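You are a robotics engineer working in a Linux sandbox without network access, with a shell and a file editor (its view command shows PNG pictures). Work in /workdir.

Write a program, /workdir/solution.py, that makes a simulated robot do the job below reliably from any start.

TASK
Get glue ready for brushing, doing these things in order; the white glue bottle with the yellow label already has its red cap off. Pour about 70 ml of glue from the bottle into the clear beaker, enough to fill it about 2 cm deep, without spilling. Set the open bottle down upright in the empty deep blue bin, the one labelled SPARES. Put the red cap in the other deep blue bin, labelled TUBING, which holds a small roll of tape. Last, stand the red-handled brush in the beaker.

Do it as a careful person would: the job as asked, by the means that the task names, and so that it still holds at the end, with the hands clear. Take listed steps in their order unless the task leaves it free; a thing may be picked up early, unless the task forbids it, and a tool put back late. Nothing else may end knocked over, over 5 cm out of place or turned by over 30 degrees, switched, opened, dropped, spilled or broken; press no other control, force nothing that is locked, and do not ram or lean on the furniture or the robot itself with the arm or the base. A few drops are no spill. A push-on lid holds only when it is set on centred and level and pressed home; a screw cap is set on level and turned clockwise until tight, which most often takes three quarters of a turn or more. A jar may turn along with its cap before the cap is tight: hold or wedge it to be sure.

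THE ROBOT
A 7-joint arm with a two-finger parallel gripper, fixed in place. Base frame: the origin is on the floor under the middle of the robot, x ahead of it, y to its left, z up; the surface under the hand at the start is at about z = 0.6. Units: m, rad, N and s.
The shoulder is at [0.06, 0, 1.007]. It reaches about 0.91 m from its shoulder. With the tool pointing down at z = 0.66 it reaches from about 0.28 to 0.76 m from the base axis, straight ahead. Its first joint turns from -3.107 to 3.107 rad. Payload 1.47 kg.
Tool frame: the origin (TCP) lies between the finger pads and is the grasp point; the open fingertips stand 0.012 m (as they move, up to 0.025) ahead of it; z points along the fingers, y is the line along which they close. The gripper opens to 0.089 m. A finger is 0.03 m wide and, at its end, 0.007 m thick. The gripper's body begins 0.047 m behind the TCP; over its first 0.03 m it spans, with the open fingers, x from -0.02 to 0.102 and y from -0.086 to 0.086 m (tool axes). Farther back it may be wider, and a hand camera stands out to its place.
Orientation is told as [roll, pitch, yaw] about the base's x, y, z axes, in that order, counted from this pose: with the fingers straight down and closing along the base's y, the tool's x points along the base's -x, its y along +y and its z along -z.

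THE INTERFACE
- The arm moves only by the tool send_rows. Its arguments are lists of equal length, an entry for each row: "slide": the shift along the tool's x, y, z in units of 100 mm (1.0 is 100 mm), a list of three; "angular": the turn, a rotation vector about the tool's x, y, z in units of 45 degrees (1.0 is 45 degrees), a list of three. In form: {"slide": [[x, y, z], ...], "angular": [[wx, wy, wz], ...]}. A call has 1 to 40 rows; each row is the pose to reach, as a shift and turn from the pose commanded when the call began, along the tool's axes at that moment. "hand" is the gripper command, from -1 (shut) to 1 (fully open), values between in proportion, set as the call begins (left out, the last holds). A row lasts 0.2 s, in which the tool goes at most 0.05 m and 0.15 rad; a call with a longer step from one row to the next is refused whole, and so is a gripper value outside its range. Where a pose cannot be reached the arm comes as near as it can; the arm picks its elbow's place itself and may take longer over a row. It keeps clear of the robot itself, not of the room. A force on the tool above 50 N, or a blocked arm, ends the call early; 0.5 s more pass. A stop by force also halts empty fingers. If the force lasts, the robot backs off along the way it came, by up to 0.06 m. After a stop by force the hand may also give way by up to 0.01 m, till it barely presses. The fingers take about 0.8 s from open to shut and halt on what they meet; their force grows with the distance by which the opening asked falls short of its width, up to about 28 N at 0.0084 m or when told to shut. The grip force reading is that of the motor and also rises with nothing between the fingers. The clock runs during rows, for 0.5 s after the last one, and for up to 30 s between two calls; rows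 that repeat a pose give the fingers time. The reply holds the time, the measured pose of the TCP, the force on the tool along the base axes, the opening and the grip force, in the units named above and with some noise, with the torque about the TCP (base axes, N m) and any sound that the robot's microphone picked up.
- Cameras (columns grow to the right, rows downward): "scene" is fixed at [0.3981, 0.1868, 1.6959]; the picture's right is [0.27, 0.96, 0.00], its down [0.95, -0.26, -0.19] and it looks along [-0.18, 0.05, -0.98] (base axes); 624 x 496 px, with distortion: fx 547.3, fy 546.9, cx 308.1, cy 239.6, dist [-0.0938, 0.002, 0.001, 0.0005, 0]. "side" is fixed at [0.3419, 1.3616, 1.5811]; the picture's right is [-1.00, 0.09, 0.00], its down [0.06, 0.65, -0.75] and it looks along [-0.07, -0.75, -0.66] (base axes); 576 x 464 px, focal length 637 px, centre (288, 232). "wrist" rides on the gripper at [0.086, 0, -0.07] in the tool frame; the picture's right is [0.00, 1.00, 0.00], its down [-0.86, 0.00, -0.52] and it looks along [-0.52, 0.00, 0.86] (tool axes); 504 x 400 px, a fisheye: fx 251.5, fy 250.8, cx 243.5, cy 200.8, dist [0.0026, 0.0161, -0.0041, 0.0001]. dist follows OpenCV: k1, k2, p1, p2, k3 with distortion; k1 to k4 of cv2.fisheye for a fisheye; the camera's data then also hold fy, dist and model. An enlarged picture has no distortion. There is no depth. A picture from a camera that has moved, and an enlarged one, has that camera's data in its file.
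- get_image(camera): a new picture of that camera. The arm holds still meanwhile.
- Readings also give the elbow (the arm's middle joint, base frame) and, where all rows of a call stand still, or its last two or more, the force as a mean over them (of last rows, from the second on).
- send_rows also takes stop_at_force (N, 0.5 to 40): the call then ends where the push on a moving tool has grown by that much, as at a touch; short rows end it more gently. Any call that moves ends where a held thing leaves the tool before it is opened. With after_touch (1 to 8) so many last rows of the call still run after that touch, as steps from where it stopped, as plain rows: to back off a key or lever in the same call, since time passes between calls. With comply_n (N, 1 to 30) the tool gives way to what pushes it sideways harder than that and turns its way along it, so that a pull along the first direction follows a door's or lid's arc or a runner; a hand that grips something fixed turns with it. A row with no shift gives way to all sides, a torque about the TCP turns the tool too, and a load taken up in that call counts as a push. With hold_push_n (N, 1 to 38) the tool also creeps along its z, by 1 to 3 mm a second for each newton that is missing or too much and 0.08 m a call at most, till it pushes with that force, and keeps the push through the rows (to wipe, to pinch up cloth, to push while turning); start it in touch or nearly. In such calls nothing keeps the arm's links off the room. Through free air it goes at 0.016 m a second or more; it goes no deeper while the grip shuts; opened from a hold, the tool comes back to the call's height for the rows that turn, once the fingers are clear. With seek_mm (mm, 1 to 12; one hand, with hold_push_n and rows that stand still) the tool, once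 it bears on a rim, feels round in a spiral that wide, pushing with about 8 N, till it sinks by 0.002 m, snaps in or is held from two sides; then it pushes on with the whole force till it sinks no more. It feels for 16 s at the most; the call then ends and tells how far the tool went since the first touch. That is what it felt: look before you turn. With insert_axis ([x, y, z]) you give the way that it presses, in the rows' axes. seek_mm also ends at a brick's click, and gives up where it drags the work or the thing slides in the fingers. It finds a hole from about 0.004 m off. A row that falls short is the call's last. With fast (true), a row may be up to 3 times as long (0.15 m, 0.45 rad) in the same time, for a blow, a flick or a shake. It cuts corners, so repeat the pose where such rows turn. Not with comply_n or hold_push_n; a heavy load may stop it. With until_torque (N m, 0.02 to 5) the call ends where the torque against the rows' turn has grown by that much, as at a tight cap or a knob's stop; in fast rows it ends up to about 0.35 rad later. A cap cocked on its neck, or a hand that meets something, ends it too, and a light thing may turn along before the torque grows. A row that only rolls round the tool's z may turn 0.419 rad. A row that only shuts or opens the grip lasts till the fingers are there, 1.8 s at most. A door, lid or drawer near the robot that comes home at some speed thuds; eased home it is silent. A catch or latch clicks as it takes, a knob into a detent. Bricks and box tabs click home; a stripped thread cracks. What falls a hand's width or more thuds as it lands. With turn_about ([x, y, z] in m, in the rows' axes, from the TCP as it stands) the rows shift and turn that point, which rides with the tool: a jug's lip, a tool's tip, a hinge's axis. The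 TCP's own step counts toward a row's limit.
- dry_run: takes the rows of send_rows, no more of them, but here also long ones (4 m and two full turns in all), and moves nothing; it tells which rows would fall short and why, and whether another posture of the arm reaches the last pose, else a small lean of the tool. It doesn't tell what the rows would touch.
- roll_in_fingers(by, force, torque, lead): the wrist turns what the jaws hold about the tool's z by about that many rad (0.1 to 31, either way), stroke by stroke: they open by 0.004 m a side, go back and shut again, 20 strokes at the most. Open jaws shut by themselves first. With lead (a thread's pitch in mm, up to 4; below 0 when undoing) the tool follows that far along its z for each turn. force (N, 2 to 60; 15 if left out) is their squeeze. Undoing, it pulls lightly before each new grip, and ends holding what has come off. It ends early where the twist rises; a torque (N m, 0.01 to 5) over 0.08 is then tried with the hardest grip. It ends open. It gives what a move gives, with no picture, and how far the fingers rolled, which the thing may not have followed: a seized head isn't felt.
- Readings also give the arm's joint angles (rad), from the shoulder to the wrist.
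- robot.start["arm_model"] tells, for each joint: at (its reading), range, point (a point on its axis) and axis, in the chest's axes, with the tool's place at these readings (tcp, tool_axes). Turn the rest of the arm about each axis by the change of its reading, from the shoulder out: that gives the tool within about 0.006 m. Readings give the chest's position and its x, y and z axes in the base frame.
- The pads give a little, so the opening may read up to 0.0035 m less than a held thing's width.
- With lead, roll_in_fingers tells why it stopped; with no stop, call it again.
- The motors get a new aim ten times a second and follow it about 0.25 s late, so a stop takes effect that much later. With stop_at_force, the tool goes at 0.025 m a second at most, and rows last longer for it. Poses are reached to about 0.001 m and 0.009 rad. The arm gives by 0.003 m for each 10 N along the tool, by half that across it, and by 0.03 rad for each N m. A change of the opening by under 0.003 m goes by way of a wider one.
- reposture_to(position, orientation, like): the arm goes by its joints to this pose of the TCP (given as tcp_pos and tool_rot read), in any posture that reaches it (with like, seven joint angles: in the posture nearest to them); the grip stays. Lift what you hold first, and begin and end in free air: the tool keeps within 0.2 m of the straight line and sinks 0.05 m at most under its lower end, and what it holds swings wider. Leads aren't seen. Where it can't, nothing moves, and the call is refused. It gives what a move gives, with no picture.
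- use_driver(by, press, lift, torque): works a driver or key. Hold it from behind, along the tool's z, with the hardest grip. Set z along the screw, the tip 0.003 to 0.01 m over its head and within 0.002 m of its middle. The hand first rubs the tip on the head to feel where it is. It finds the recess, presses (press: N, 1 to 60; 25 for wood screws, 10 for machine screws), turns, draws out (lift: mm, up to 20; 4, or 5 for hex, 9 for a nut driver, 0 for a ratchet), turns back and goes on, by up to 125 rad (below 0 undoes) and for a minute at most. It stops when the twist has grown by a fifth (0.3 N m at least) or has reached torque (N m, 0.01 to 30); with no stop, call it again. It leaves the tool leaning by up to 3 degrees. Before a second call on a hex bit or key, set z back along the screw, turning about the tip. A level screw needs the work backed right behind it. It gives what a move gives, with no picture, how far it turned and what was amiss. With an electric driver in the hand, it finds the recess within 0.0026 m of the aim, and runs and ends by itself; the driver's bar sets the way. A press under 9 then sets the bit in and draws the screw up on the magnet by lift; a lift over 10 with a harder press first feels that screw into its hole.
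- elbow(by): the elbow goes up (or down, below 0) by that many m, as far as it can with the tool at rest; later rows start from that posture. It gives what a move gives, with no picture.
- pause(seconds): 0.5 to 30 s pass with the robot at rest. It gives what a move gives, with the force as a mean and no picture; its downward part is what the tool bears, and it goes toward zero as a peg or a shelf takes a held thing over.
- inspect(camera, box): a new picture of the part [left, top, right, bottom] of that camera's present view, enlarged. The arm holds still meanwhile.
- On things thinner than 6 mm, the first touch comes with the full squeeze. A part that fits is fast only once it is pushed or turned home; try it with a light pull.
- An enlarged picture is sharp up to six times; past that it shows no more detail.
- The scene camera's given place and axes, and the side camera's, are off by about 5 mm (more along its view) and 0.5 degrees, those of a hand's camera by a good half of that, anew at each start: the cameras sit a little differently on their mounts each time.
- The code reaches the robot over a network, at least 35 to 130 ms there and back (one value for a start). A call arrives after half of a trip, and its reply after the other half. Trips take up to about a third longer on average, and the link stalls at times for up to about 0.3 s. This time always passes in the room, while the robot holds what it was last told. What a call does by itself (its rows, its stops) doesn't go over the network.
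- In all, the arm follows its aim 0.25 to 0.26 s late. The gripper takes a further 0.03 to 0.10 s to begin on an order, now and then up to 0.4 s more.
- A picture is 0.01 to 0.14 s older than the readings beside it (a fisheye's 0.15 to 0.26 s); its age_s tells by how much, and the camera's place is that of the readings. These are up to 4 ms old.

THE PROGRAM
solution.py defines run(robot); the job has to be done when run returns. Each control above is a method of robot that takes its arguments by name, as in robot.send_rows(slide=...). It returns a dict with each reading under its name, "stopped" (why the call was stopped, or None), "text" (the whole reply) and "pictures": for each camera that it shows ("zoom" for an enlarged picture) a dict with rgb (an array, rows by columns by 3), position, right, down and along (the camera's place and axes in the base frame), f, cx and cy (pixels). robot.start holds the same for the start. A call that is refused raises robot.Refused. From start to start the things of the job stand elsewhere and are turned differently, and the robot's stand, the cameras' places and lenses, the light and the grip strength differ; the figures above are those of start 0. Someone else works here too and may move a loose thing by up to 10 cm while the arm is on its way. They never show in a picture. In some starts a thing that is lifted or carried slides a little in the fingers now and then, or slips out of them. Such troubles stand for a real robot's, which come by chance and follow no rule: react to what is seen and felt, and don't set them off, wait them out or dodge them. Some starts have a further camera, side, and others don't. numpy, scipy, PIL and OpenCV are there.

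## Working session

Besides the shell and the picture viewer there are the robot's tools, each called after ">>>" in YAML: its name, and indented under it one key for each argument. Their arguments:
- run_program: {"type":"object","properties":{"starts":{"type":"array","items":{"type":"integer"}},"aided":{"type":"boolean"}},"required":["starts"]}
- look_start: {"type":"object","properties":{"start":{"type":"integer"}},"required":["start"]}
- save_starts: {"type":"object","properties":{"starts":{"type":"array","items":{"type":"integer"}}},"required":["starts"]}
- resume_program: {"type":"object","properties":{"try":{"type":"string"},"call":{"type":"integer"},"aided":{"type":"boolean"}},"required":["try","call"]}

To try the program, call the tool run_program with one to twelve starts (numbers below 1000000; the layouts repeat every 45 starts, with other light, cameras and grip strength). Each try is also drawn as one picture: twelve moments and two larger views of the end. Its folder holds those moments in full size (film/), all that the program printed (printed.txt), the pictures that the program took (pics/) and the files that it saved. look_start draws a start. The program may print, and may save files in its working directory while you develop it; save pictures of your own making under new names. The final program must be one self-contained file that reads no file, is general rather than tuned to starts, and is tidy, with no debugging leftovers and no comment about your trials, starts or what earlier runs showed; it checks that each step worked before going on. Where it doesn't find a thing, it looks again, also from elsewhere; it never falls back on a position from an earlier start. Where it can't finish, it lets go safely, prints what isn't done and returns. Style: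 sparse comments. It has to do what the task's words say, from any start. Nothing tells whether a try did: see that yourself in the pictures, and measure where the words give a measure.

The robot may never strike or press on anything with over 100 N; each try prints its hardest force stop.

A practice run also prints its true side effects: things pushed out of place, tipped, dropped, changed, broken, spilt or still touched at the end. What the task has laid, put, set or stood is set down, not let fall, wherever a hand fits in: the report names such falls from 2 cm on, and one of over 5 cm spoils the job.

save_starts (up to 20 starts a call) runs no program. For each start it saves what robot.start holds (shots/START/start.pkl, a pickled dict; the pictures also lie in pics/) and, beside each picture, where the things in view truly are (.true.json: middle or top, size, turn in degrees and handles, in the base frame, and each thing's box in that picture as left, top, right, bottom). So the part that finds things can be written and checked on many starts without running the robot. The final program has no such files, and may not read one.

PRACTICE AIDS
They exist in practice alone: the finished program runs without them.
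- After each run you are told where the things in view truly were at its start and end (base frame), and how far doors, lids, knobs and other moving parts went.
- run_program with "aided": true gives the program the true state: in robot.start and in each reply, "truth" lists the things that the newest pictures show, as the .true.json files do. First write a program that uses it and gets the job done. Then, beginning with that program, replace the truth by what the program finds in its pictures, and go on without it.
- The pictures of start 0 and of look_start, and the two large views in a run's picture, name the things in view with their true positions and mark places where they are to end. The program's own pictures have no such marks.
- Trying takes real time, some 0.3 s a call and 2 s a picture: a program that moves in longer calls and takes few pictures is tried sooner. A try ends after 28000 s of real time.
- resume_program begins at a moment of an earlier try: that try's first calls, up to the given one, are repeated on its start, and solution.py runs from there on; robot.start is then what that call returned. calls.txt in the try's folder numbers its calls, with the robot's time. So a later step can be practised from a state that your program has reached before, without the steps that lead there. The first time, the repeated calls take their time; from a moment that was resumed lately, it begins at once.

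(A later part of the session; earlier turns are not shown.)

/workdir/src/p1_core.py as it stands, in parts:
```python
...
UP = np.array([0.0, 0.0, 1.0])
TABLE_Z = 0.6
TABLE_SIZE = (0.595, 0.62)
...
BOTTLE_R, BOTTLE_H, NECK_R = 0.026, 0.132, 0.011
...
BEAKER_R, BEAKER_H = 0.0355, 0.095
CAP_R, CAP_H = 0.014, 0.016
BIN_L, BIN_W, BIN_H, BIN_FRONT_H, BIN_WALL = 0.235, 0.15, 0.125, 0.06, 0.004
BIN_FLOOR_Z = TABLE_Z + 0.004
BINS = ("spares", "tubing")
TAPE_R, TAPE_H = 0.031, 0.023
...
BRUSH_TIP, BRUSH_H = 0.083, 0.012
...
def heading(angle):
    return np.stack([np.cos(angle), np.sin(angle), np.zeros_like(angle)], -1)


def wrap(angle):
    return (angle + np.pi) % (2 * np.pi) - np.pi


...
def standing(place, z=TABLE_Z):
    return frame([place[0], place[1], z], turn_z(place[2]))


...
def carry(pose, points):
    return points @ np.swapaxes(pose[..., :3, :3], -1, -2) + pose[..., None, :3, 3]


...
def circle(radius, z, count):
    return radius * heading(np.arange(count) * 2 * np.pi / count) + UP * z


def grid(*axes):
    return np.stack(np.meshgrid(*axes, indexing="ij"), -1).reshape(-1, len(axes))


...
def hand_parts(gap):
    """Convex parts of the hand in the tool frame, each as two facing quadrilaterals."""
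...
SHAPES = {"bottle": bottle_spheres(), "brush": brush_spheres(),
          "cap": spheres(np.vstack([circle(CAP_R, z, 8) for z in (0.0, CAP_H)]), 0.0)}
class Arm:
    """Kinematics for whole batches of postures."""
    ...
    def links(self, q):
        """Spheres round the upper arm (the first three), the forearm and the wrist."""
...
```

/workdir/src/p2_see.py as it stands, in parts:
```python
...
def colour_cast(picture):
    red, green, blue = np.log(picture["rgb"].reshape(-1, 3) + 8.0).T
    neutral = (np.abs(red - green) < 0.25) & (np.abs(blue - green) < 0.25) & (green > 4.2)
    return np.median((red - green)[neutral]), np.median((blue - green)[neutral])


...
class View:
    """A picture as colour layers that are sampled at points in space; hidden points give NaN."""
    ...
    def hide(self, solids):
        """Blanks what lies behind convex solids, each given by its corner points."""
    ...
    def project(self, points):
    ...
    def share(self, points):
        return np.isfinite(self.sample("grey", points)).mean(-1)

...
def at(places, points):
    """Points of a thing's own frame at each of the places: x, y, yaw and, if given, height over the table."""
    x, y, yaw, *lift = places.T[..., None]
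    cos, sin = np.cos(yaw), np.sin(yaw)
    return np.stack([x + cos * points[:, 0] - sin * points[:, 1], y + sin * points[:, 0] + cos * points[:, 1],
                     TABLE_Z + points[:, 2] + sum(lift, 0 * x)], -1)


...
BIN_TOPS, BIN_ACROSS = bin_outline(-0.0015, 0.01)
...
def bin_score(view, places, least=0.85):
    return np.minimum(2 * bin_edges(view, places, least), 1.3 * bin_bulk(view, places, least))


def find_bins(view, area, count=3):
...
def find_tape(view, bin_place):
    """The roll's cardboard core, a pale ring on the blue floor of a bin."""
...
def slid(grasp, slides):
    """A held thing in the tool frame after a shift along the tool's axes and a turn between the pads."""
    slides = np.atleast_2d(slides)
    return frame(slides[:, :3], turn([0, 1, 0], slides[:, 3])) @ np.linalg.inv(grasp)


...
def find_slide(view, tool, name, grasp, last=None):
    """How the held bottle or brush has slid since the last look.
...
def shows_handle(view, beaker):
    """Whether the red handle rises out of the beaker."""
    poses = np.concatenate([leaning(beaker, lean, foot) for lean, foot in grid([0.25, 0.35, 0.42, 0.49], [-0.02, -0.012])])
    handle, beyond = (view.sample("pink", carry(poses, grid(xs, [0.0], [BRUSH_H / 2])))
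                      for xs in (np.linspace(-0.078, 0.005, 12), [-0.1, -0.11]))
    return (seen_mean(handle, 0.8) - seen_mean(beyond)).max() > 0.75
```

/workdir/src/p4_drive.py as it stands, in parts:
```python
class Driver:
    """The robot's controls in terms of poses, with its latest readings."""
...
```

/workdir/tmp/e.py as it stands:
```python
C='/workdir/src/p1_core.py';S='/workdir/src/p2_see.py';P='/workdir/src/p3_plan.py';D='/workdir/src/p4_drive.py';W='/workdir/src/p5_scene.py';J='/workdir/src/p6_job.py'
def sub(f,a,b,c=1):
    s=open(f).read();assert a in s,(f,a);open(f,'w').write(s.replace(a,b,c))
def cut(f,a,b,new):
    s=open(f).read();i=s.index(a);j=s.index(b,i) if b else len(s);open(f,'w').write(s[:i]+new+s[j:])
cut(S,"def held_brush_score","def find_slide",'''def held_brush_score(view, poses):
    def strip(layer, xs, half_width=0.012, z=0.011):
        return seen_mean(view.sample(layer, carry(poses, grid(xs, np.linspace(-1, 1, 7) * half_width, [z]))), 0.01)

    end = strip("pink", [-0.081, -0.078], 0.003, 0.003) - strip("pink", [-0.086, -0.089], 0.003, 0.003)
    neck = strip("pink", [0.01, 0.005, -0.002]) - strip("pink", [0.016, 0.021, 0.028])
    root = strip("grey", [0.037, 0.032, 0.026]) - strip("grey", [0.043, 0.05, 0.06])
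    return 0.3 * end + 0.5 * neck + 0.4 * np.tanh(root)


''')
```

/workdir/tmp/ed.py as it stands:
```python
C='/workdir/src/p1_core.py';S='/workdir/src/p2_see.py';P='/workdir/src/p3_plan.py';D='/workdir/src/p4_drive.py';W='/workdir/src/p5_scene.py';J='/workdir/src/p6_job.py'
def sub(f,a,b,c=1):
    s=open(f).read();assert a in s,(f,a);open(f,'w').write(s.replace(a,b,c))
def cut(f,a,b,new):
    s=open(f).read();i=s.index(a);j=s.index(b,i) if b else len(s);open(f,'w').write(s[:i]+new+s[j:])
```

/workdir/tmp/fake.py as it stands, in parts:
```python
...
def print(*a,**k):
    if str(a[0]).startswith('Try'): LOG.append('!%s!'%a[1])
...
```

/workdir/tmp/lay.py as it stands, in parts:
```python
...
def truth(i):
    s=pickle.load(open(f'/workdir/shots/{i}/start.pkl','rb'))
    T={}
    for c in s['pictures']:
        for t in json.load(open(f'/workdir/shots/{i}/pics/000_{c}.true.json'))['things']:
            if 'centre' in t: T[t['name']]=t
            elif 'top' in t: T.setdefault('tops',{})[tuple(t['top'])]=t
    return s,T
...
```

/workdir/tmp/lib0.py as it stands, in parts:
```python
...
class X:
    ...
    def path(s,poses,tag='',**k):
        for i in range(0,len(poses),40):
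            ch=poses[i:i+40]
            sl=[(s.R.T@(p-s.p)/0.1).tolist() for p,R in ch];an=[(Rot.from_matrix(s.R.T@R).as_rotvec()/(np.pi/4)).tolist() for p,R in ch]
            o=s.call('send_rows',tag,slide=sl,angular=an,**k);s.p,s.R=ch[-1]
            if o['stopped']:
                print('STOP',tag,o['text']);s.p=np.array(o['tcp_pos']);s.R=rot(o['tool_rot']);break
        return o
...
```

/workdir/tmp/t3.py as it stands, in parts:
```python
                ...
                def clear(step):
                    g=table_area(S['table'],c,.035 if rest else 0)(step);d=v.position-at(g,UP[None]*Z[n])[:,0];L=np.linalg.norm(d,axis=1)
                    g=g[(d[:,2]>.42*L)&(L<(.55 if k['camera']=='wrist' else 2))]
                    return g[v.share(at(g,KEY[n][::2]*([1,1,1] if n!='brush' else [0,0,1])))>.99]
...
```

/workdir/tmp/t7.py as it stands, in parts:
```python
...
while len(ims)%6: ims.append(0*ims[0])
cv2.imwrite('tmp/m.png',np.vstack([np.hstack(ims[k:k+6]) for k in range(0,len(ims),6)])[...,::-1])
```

```bash
cd /workdir; cat > src/p5_scene.py <<'E'

# How a thing is told: the score that convinces anywhere, the score that confirms its known place,
# its telling points and the share of them that a picture must show, and what it might be taken for.
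Sign = namedtuple("Sign", "finder convincing confirming points share lookalikes")
SIGNS = {"tubing": Sign(find_bin, 0.8, 0.45, BIN_TOPS, 0.3, ["spares"]),
         "spares": Sign(find_bin, 0.8, 0.45, BIN_TOPS, 0.3, ["tubing"]),
         "brush": Sign(find_brush, 0.9, 0.75, grid(np.linspace(-0.08, 0.08, 9), [-0.01, 0.01], [0.008]), 0.6, []),
         "cap": Sign(find_cap, 0.9, 0.5, circle(0.01, CAP_H / 2, 8), 0.9, ["brush"]),
         "bottle": Sign(find_bottle, 0.6, 0.33, np.vstack([circle(NECK_R, BOTTLE_H, 8), circle(BOTTLE_R, 0.1, 8)]), 0.7, []),
         "beaker": Sign(find_beaker, 0.55, 0.28, circle(BEAKER_R, BEAKER_H, 32), 0.11, BINS)}


def ball(centre, radius):
    return centre + radius * np.vstack([circle(1, 0, 8), circle(0.7, 0.7, 8), circle(0.7, -0.7, 8), UP, -UP])


def disc(centre, radius, step):
    steps = step * np.arange(-(radius // step), radius // step + 1)
    offsets = grid(steps, steps, [0.0])
    return offsets[np.linalg.norm(offsets, axis=1) <= radius] + [centre[0], centre[1], 0]


def apart(place, other):
    return np.linalg.norm(place[:2] - other[:2])


def is_clear(view, places, points):
    """Whether a thing at each of the places would show whole, large enough and from well above."""
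    points = at(places, points)
    sight = view.position - points.mean(1)
    distance = np.linalg.norm(sight, axis=1)
    return (view.share(points) > 0.85) & (sight[:, 2] > 0.42 * distance) & (distance < 0.0026 * view.focal[0])


def uncertainty(view, place, points):
    points = at(place[None], points)[0]
    sight = view.position - points.mean(0)
    return (0.002 + 0.012 * (sight @ sight) / max(sight[2], 0.01)) / max(view.share(points), 0.05) ** 2


class Scene:
    """What the cameras have shown: the table, the places of the things and how the hand holds one of them."""

    def __init__(self, driver, pictures):
        self.driver = driver
        self.casts = {camera: colour_cast(pictures[camera]) for camera in CAMERAS}
        self.table, self.tray_score = None, 0.0
        self.places, self.errors, self.sightings = {}, {}, Counter()
        self.shifts, self.missing = {}, set()
        self.held = self.grasp = self.first_grasp = self.first_slide = self.slide = None

    def is_sure(self, name):
        return self.sightings[name] >= 2 or (name == "brush" and self.brush_stands())

    def brush_stands(self):
        return "handle" in self.places

    def covered(self, name, spots):
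        """Which of the spots lie within the outline of a bin or of the brush."""
        if name not in self.places:
            return np.zeros(len(spots), bool)
        half = (BIN_L / 2, BIN_W / 2) if name in BINS else (BRUSH_TIP + 0.01, 0.02)
        return (np.abs(carry(np.linalg.inv(standing(self.places[name])), spots[:, :3] * [1, 1, 0])[:, :2]) < half).all(1)

    def lies_in(self, name, bin_name):
        return name in self.places and self.covered(bin_name, self.places[name][None])[0]

    def floor(self, name):
        return BIN_FLOOR_Z if any(self.lies_in(name, bin_name) for bin_name in BINS if bin_name != name) else TABLE_Z

    def forget(self, name):
        self.sightings[name] = 0
        return self.places.pop(name)

    def take(self, name):
        """The fingers have closed on the thing, which lines it up between them."""
        tool, floor = self.driver.pose, self.floor(name)
        place, yaw = self.forget(name), np.arctan2(tool[1, 0], tool[0, 0])
        lay = place[2] if name == "brush" else yaw
        yaw += np.pi * (np.cos(yaw - lay) < 0)
        middle = tool[:3, 3] + (place[:2] - tool[:2, 3]) @ heading(lay)[:2] * heading(yaw)
        self.held, self.first_slide, self.slide = name, None, None
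        self.grasp = self.first_grasp = np.linalg.inv(standing((*middle[:2], yaw), floor)) @ tool

    def let_go(self, set_down):
        pose, name = self.driver.pose @ np.linalg.inv(self.grasp), self.held
        self.held = None
        if set_down and pose[2, 2] > 0.9:
            self.places[name] = np.array([pose[0, 3], pose[1, 3], np.arctan2(pose[1, 0], pose[0, 0])])
            self.errors[name], self.sightings[name] = 0.015, 1

    def locate_table(self, pictures):
        shoulder = self.driver.arm.shoulder
        views = [self._view(camera, pictures[camera]) for camera in CAMERAS]
        for view in views:
            bins = [place for place, score in find_bins(view, partial(disc, shoulder, 0.9))[:2] if score > 0.6]
            table, score = find_table(views, shoulder, bins) if bins else (None, 0.0)
            if score > 0.3:
                self.table = table
                return True
        return False

    def look(self, camera, names=SIGNS):
        """Takes a picture; notes in `shifts` how far it shows things off their places and in `missing` those gone."""
        picture = self.driver.picture(camera)
        if camera == "wrist" and (self.held == "bottle" or self.held == "brush" and by_the_handle(self.first_grasp)):
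            self._follow(self._view(camera, picture, hide_held=False))
        view = self._view(camera, picture)
        self.shifts, self.missing = {}, set()
        for name in names:
            if name != self.held and not self.brush_stands() and (name != "spares" or "tubing" in self.places):
                self._sight(view, name)
        if self.held != "brush" and "brush" not in self.places and "beaker" in self.places:
            if "beaker" not in self.missing and shows_handle(view, self.places["beaker"]):
                self.places["handle"] = self.places["beaker"]
        if camera == "scene":
            tray, score = find_tray(view, self._table_spots)
            if score > self.tray_score:
                self.places["tray"], self.tray_score = tray, score

    def _view(self, camera, picture, hide_held=True):
        """The picture with the robot blanked."""
        view, driver = View(picture, self.casts[camera]), self.driver
        *parts, housing = [part.reshape(-1, 3) for part in hand_parts(round(max(driver.gap, 0.0), 3))]
        if self.held and hide_held:
            parts.append(carry(np.linalg.inv(self.grasp), SHAPES[self.held][:, :3]))
        if camera != "wrist":
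            parts += [housing, np.vstack([ball(UP * z, 0.04) for z in (-0.15, -0.25)])]
            centres, radii = driver.arm.links(driver.q)
            view.hide(map(ball, centres[0], radii))
        view.hide(carry(driver.pose, part) for part in parts)
        return view

    def _follow(self, view):
        self.slide = find_slide(view, self.driver.pose, self.held, self.first_grasp, self.slide)
        if self.first_slide is None:
            self.first_slide = self.slide
        self.grasp = np.linalg.inv(slid(self.first_grasp, self.slide - self.first_slide)[0])

    def _table_spots(self, step):
        return carry(standing(self.table, 0.0), grid(*[np.arange(0, size, step) for size in TABLE_SIZE], [0.0]))

    def _sight(self, view, name):
        sign, known = SIGNS[name], self.places.get(name)
        in_view = known is not None and view.share(at(known[None], sign.points))[0] > sign.share
        place, score = self._seek_near(view, name) if in_view else (None, 0.0)
        if score < sign.convincing:
            other, rival = self._seek_wide(view, name)
            if rival > max(sign.convincing, score + 0.1) and is_clear(view, other[None], sign.points)[0]:
                place, score = other, rival
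        if score > sign.confirming:
            self._note(view, name, place[:3])
        elif in_view:
            self.missing.add(name)

    def _seek_near(self, view, name):
        sign, known = SIGNS[name], self.places[name]
        radius = min(self.errors[name] + uncertainty(view, known, sign.points), 0.02)
        if name in BINS and not is_clear(view, known[None], sign.points)[0]:
            return known, bin_score(view, known + disc((0, 0), 0.01, 0.002), 0.25).max()
        close = name in ("beaker", "bottle") and np.linalg.norm(at(known[None], sign.points)[0].mean(0) - view.position) < 0.13
        lifts = self.floor(name) - TABLE_Z + (np.arange(-0.004, 0.005, 0.002) if close else np.zeros(1))

        def area(step):
            spots = disc(known, min(radius, 0.012), 0.002) if close else disc(known, radius, min(step, radius / 2))
            return np.column_stack([np.repeat(spots, len(lifts), 0), np.tile(lifts, len(spots))])

        return sign.finder(view, area)

    def _seek_wide(self, view, name):
        sign = SIGNS[name]
        core = sign.points[::4] * ([0.3, 0.3, 1] if name in ("brush", *BINS) else 1)

        def area(step):
            spots = disc(self.places[name], 0.13, step) if self.is_sure(name) else self._table_spots(step)
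            for other in sign.lookalikes:
                spots = spots[~self.covered(other, spots)]
            return spots[is_clear(view, spots, core)]

        return (find_taped_bin if name == "tubing" and name not in self.places else sign.finder)(view, area)

    def _note(self, view, name, place):
        """Keeps the better of the old place and the new one, unless they differ by more than can be explained."""
        error, known = uncertainty(view, place, SIGNS[name].points), self.places.get(name)
        shift = np.inf if known is None else apart(place, known)
        if known is not None and name in BINS and np.cos(place[2] - known[2]) < 0 and shift < 0.04:
            self.sightings[name] -= 1
            if self.sightings[name] > 0:
                return
            self.errors[name] = np.inf
        elif known is not None and shift > 2 * (error + self.errors[name]):
            self.sightings[name], self.errors[name] = min(self.sightings[name] - 1, 1), np.inf
        self.sightings[name] += bool(is_clear(view, place[None], SIGNS[name].points)[0])
        if known is None or error < 1.2 * self.errors[name]:
            self.places[name], self.errors[name], self.shifts[name] = place, error, shift
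            tape, score = find_tape(view, place) if name == "tubing" else (None, 0.0)
            if score > 0.8:
                self.places["tape"] = tape
E
cat tmp/ed.py > tmp/e.py; cat >> tmp/e.py <<'E'
sub(C,"from functools","from collections import Counter, namedtuple\nfrom functools")
sub(C,'THINGS = ("bottle", "beaker", "cap", "brush", *BINS, "tape")\n','CAMERAS = ("scene", "wrist")\n')
sub(S,"def find_tray(",'''def find_taped_bin(view, area):
    return max(((place, min(score, find_tape(view, place)[1])) for place, score in find_bins(view, area)),
               key=second, default=(None, 0.0))


def find_tray(''')
sub(P,"def all_round" if False else "def bin_spots(",'''def by_the_handle(grasp):
    """Whether the brush is held at its handle's end with the camera behind it."""
    return grasp[0, 0] < 0 and grasp[0, 3] < 0


def bin_spots(''')
sub(P,'"tape": [(TAPE_R, TAPE_H)]}','"tape": [(TAPE_R, TAPE_H)], "handle": [(0.065, 2 * BRUSH_TIP)]}')
E
python tmp/e.py
cat > tmp/h.py <<'E'
import sys,time,pickle,glob,types,os,warnings
exec(''.join(open('/workdir/src/'+f).read() for f in ['p1_core.py','p2_see.py','p3_plan.py','p4_drive.py','p5_scene.py']))
np.set_printoptions(precision=1,suppress=True,linewidth=200)
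NAMES=dict(bottle='glue bottle',beaker='lab beaker',cap='glue bottle cap',brush='glue brush')
def runs(pat): return [os.path.basename(os.path.dirname(p)) for p in sorted(glob.glob('/workdir/runs/%s*/log.pkl'%pat))]
RUNS=runs('00[78]')
def load(run):
    L=pickle.load(open(f'/workdir/runs/{run}/log.pkl','rb'));S=[l for l in L if l['kind']=='start'][0];K=[l for l in L if l['kind']=='look']
    arm=Arm(S['start'])
    for k in K:
        k['picture']['rgb']=cv2.imdecode(k['picture']['rgb'],1)
        k['driver']=types.SimpleNamespace(pose=k['pose'],q=k['q'],gap=k['gap'],arm=arm,picture=lambda c,k=k:k['picture'])
        k['true']={n:t for n,m in NAMES.items() for t in k.get('truth') or [] if t['name']==m}
    casts={k['camera']:colour_cast(k['picture']) for k in K[:2]}
    return S,K,casts,0
def view_of(k,casts,shift=0,hide=True):
    s=Scene.__new__(Scene);s.driver,s.casts,s.held,s.grasp=k['driver'],casts,k['held'],k['grasp']
    return s._view(k['camera'],k['picture'],hide)
E
cat > tmp/t11.py <<'E'
exec(open('tmp/h.py').read())
sys.path.insert(0,'tmp')
from lay import truth
TABLES={**pickle.load(open('tmp/tables0.pkl','rb')),**pickle.load(open('tmp/tables30.pkl','rb'))}
_ft=find_table;SC=[]
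def find_table(*a):
    r=_ft(*a);SC.append((len(a[2]),round(r[1],2)));return r
def true_places(T):
    P={n:np.array([*T[k]['centre'][:2],np.radians(T[k]['yaw'])]) for n,k in NAMES.items()}
    a=np.radians(T['glue bottle cap']['yaw']+180)
    for n,t in zip(('tubing','spares'),sorted(T['tops'].values(),key=lambda t:np.dot(t['top'][:2],[np.cos(a),np.sin(a)]))): P[n]=np.array([*t['top'][:2],np.radians(t['yaw']-90)])
    return P
for i in eval(sys.argv[1]):
    st,T=truth(i);P=true_places(T);d=Driver(types.SimpleNamespace(start=st));d.picture=lambda c:st['pictures'][c];SC.clear();t0=time.time()
    s=Scene(d,st['pictures']);ok=s.locate_table(st['pictures']);e=s.table-TABLES[i] if ok else np.zeros(3);t1=time.time()
    for c in CAMERAS: s.look(c)
    o=[]
    for n in SIGNS:
        if n not in s.places: o.append(n[:3]+'-');continue
        dd=1000*apart(s.places[n],P[n]);y=np.degrees(wrap(s.places[n][2]-P[n][2])) if n in('brush',*BINS) else 0
        o.append('%s%d:%d%s'%(n[:3],s.sightings[n],dd,' !!!%d'%y if dd>25 or abs(y)>5 else ''))
    print(i,SC,'T%d,%.0f'%(1000*np.hypot(*e[:2]),np.degrees(e[2])),*o,'tray%.1f'%s.tray_score,'H' if s.brush_stands() else '','t%.0f+%.0f'%(t1-t0,time.time()-t1),flush=True)
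E
export OMP_NUM_THREADS=1; (python tmp/t11.py 'range(0,60,2)' > tmp/o1.txt 2>&1 &  python tmp/t11.py 'range(1,60,2)' > tmp/o2.txt 2>&1; wait); cat tmp/o1.txt tmp/o2.txt | sort -n | cut -c1-200
```

```text
0 [(2, 1.07)] T8,-1 tub2:4 spa2:4 bru1:3 cap2:6 bot2:0 bea2:6 tray3.0  t3+6
1 [(2, 1.07)] T1,0 tub1:5 spa1:5 bru2:6 cap2:4 bot2:0 bea2:5 tray4.9  t3+5
2 [(2, 0.97)] T2,0 tub1:1 spa1:24 bru2:2 cap1:2 bot2:2 bea2:0 tray1.8  t3+5
3 [(2, 0.93)] T1,-0 tub1:5 spa1:18 bru2:4 cap2:3 bot2:3 bea1:9 tray3.5  t2+6
4 [(2, 0.89)] T4,-0 tub1:5 spa1:3 bru2:3 cap2:6 bot1:8 bea2:4 tray3.7  t2+6
5 [(2, 0.97)] T1,-1 tub2:3 spa1:5 bru1:5 cap2:2 bot2:2 bea2:4 tray2.6  t3+6
6 [(2, 1.09)] T2,0 tub1:1 spa1:3 bru2:3 cap2:3 bot2:3 bea2:3 tray2.4  t2+8
7 [(2, 1.08)] T0,-0 tub- spa- bru2:6 cap2:2 bot2:1 bea2:3 tray2.2  t2+6
8 [(2, 0.86)] T1,-0 tub- spa- bru1:3 cap2:1 bot2:3 bea2:1 tray2.9  t3+4
9 [(1, 1.03)] T2,-0 tub1:5 spa1:9 bru1:4 cap2:5 bot2:3 bea2:1 tray4.6  t3+9
10 [(2, 1.03)] T3,0 tub2:1 spa2:2 bru1:9 cap2:2 bot2:0 bea2:2 tray2.3  t2+7
11 [(2, 0.81)] T3,-0 tub2:4 spa1:6 bru1:7 cap1:10 bot1:8 bea2:2 tray3.8  t3+7
12 [(2, 1.01)] T1,0 tub2:1 spa2:0 bru1:9 cap2:3 bot2:5 bea2:0 tray2.9  t3+6
13 [(2, 0.67)] T5,1 tub1:15 spa1:19 !!!179 bru1:6 cap2:4 bot2:3 bea2:6 tray3.9  t3+5
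14 [(2, 1.01)] T7,-0 tub- spa- bru2:4 cap2:2 bot2:3 bea2:2 tray1.5  t3+6
15 [(2, 0.77)] T4,0 tub1:8 spa1:8 bru2:8 cap2:4 bot1:6 bea2:6 tray5.1  t3+5
16 [(2, 0.72)] T15,2 tub1:9 spa1:19 bru2:2 cap2:3 bot2:2 bea2:1 tray2.4  t2+5
17 [(2, 0.81)] T7,0 tub1:15 spa1:17 bru- cap2:1 bot2:0 bea2:2 tray5.0  t2+5
18 [(2, 0.85)] T2,-0 tub1:7 spa2:5 bru2:7 cap1:1 bot2:2 bea1:2 tray3.1  t3+6
19 [(2, 1.01)] T1,0 tub1:9 spa1:9 bru2:3 cap2:8 bot2:8 bea2:3 tray2.5  t2+5
20 [(2, 1.06)] T2,-0 tub1:10 spa1:10 bru2:1 cap2:3 bot2:1 bea2:3 tray3.5  t3+6
21 [(2, 0.79)] T0,0 tub- spa- bru1:7 cap2:3 bot2:3 bea2:6 tray3.5  t2+4
22 [(2, 0.9)] T5,-1 tub1:1 spa1:1 bru2:3 cap1:2 bot1:2 bea2:5 tray3.0  t3+6
23 [(2, 0.95)] T2,0 tub2:1 spa1:9 bru1:8 cap1:9 bot2:3 bea1:8 tray3.6  t3+6
24 [(2, 0.89)] T1,-0 tub1:5 spa1:4 bru1:6 cap2:2 bot2:2 bea2:3 tray4.1  t3+6
25 [(2, 0.96)] T0,0 tub- spa- bru1:9 cap2:6 bot2:5 bea2:6 tray2.4  t3+7
26 [(2, 1.0)] T0,-1 tub2:3 spa2:5 bru1:10 cap2:5 bot2:6 bea1:3 tray3.9  t2+6
27 [(2, 0.98)] T1,-0 tub1:2 spa1:6 bru1:4 cap2:4 bot1:7 bea1:6 tray2.2  t3+9
28 [(2, 0.94)] T4,0 tub2:5 spa2:11 bru1:12 cap2:4 bot1:9 bea2:7 tray4.0  t3+8
29 [(2, 0.84)] T6,-0 tub1:14 spa2:6 bru2:7 cap1:10 bot2:6 bea2:4 tray5.8  t3+6
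30 [(2, 1.03)] T3,-0 tub1:8 spa1:8 bru2:2 cap1:5 bot2:4 bea2:2 tray3.1  t3+6
31 [(2, 0.81)] T0,0 tub1:5 spa1:4 bru1:3 cap2:4 bot1:9 bea1:3 tray2.4  t3+6
32 [(2, 0.98)] T1,0 tub1:6 !!!-179 spa1:4 !!!-179 bru2:5 cap2:2 bot1:2 bea2:2 tray3.8  t3+7
33 [(2, 1.08)] T1,-0 tub1:5 spa1:4 bru1:6 cap2:4 bot2:3 bea2:4 tray5.4  t3+6
34 [(2, 0.78)] T2,-0 tub1:11 spa1:12 bru2:2 cap2:4 bot1:12 bea2:4 tray2.5  t2+7
35 [(2, 1.03)] T1,-0 tub- spa- bru1:4 cap2:1 bot2:1 bea2:2 tray4.2  t2+5
36 [(2, 0.87)] T1,0 tub1:7 spa1:3 bru2:4 cap1:5 bot1:3 bea1:4 tray2.2  t3+4
37 [(2, 1.12)] T7,1 tub1:2 spa1:3 bru2:4 cap2:0 bot1:1 bea2:0 tray4.0  t2+5
38 [(2, 0.89)] T6,-0 tub1:21 spa1:17 !!!179 bru2:11 cap2:8 bot2:6 bea2:9 tray2.4  t2+4
39 [(2, 1.06)] T4,-1 tub1:2 spa- bru1:4 cap2:2 bot2:3 bea2:6 tray3.3  t2+7
40 [(2, 0.98)] T0,-0 tub1:7 spa1:7 bru2:9 cap1:6 bot2:5 bea2:7 tray3.4  t2+4
41 [(2, 1.01)] T1,0 tub- spa- bru2:11 cap2:6 bot2:7 bea2:7 tray2.5  t3+6
42 [(2, 0.94)] T1,0 tub2:3 spa1:1 bru2:3 cap2:8 bot2:6 bea1:5 tray2.6  t3+4
43 [(2, 1.05)] T4,0 tub1:165 !!!0 spa1:173 !!!0 bru2:8 cap1:8 bot2:7 bea2:7 tray1.7  t3+6
44 [(2, 0.99)] T4,-0 tub1:12 spa2:8 bru2:2 cap2:7 bot2:6 bea2:2 tray1.7  t2+5
45 [(2, 1.1)] T1,-0 tub1:5 spa1:4 bru2:2 cap1:8 bot2:0 bea2:3 tray1.5  t2+5
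46 [(2, 0.9)] T2,-0 tub1:3 spa1:3 bru1:3 cap2:0 bot2:2 bea2:1 tray4.3  t3+5
47 [(2, 0.98)] T1,-0 tub1:7 !!!-179 spa1:8 !!!-179 bru2:1 cap2:4 bot2:2 bea2:5 tray3.7  t3+5
48 [(2, 0.85)] T18,-0 tub0:5 !!!-179 spa2:7 bru1:3 cap2:3 bot2:3 bea1:14 tray2.1  t3+6
49 [(2, 0.91)] T4,0 tub- spa- bru2:7 cap2:5 bot2:5 bea1:2 tray2.7  t2+5
50 [(2, 1.07)] T0,-0 tub1:7 spa2:1 bru2:2 cap1:1 bot1:1 bea2:2 tray2.0  t2+5
51 [(2, 1.12)] T1,0 tub0:7 spa1:6 bru2:4 cap2:3 bot2:1 bea2:0 tray1.7  t2+5
52 [(2, 0.9)] T3,-0 tub1:14 spa2:3 bru2:5 cap2:1 bot2:3 bea2:0 tray2.5  t2+5
53 [(2, 0.97)] T1,-0 tub- spa- bru2:1 cap2:3 bot1:8 bea2:1 tray2.7  t2+6
54 [(2, 0.88)] T15,-1 tub2:4 spa2:10 bru1:12 cap2:4 bot2:4 bea2:5 tray4.1  t2+5
55 [(2, 0.88)] T8,-0 tub1:10 spa2:3 bru2:3 cap2:4 bot2:4 bea2:5 tray2.7  t3+7
56 [(2, 0.91)] T1,-0 tub1:5 spa1:5 bru2:3 cap2:2 bot2:3 bea1:6 tray2.7  t3+6
57 [(2, 0.96)] T3,-0 tub1:3 spa2:3 bru2:8 cap2:0 bot1:0 bea2:0 tray1.4  t3+6
58 [(2, 0.99)] T1,-0 tub1:8 spa1:6 bru2:5 cap2:1 bot2:2 bea2:1 tray3.1  t3+6
59 [(2, 0.84)] T2,0 tub1:12 spa1:12 bru2:5 cap2:4 bot1:11 bea2:4 tray3.0  t2+6
```

```bash
cd /workdir; cat > tmp/t12.py <<'E'
exec(open('tmp/t11.py').read().split("for i in eval")[0])
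ims=[]
for i,c in eval(sys.argv[1]):
    st,T=truth(i);P=true_places(T);d=Driver(types.SimpleNamespace(start=st));s=Scene(d,st['pictures']);v=s._view(c,st['pictures'][c])
    im=st['pictures'][c]['rgb'].copy();m=np.isnan(v.layers['grey']);im[m]=im[m]//2
    cx,cy=v.project(np.array([*(P['tubing']+P['spares'])[:2]/2,.66]));M=np.array([[2,0,250-2*cx],[0,2,250-2*cy]]);im=cv2.warpAffine(im,M,(500,500),flags=cv2.INTER_CUBIC)
    for p,sc in find_bins(v,partial(disc,P['tubing'],.4))[:2]:
        tp,ts=find_tape(v,p);print(i,c,'%.2f tape %.2f'%(sc,ts),[int(1000*apart(p,P[b])) for b in BINS],end=' | ')
        for q in v.project(np.vstack([at(p[None],BIN_TOPS)[0],at(tp[None],circle(.018,TAPE_H,8))[0]])): cv2.circle(im,tuple((M@[*q,1]).round().astype(int)),1,(0,255,0),-1)
    print();cv2.putText(im,'%d'%i,(2,20),0,.7,(255,255,0),2);ims.append(im)
while len(ims)%3: ims.append(0*ims[0])
cv2.imwrite('tmp/m.png',np.vstack([np.hstack(ims[k:k+3]) for k in range(0,len(ims),3)])[...,::-1])
E
python tmp/t12.py "[(43,'scene'),(43,'wrist'),(32,'scene'),(47,'scene'),(13,'scene'),(38,'scene')]"
```

```text
43 scene 0.86 tape 0.99 [154, 19] | 43 scene 0.71 tape 0.08 [44, 127] | 
43 wrist 1.21 tape 0.01 [5, 165] | 43 wrist 1.21 tape 0.99 [173, 4] | 
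32 scene 1.06 tape 1.00 [163, 6] | 32 scene 0.94 tape 0.00 [4, 174] | 
47 scene 1.16 tape 1.00 [175, 7] | 47 scene 1.15 tape 0.00 [8, 165] | 
13 scene 1.27 tape 1.00 [247, 15] | 13 scene 1.04 tape 0.01 [15, 231] | 
38 scene 1.23 tape 0.00 [21, 218] | 38 scene 1.17 tape 1.00 [184, 21] | 
```

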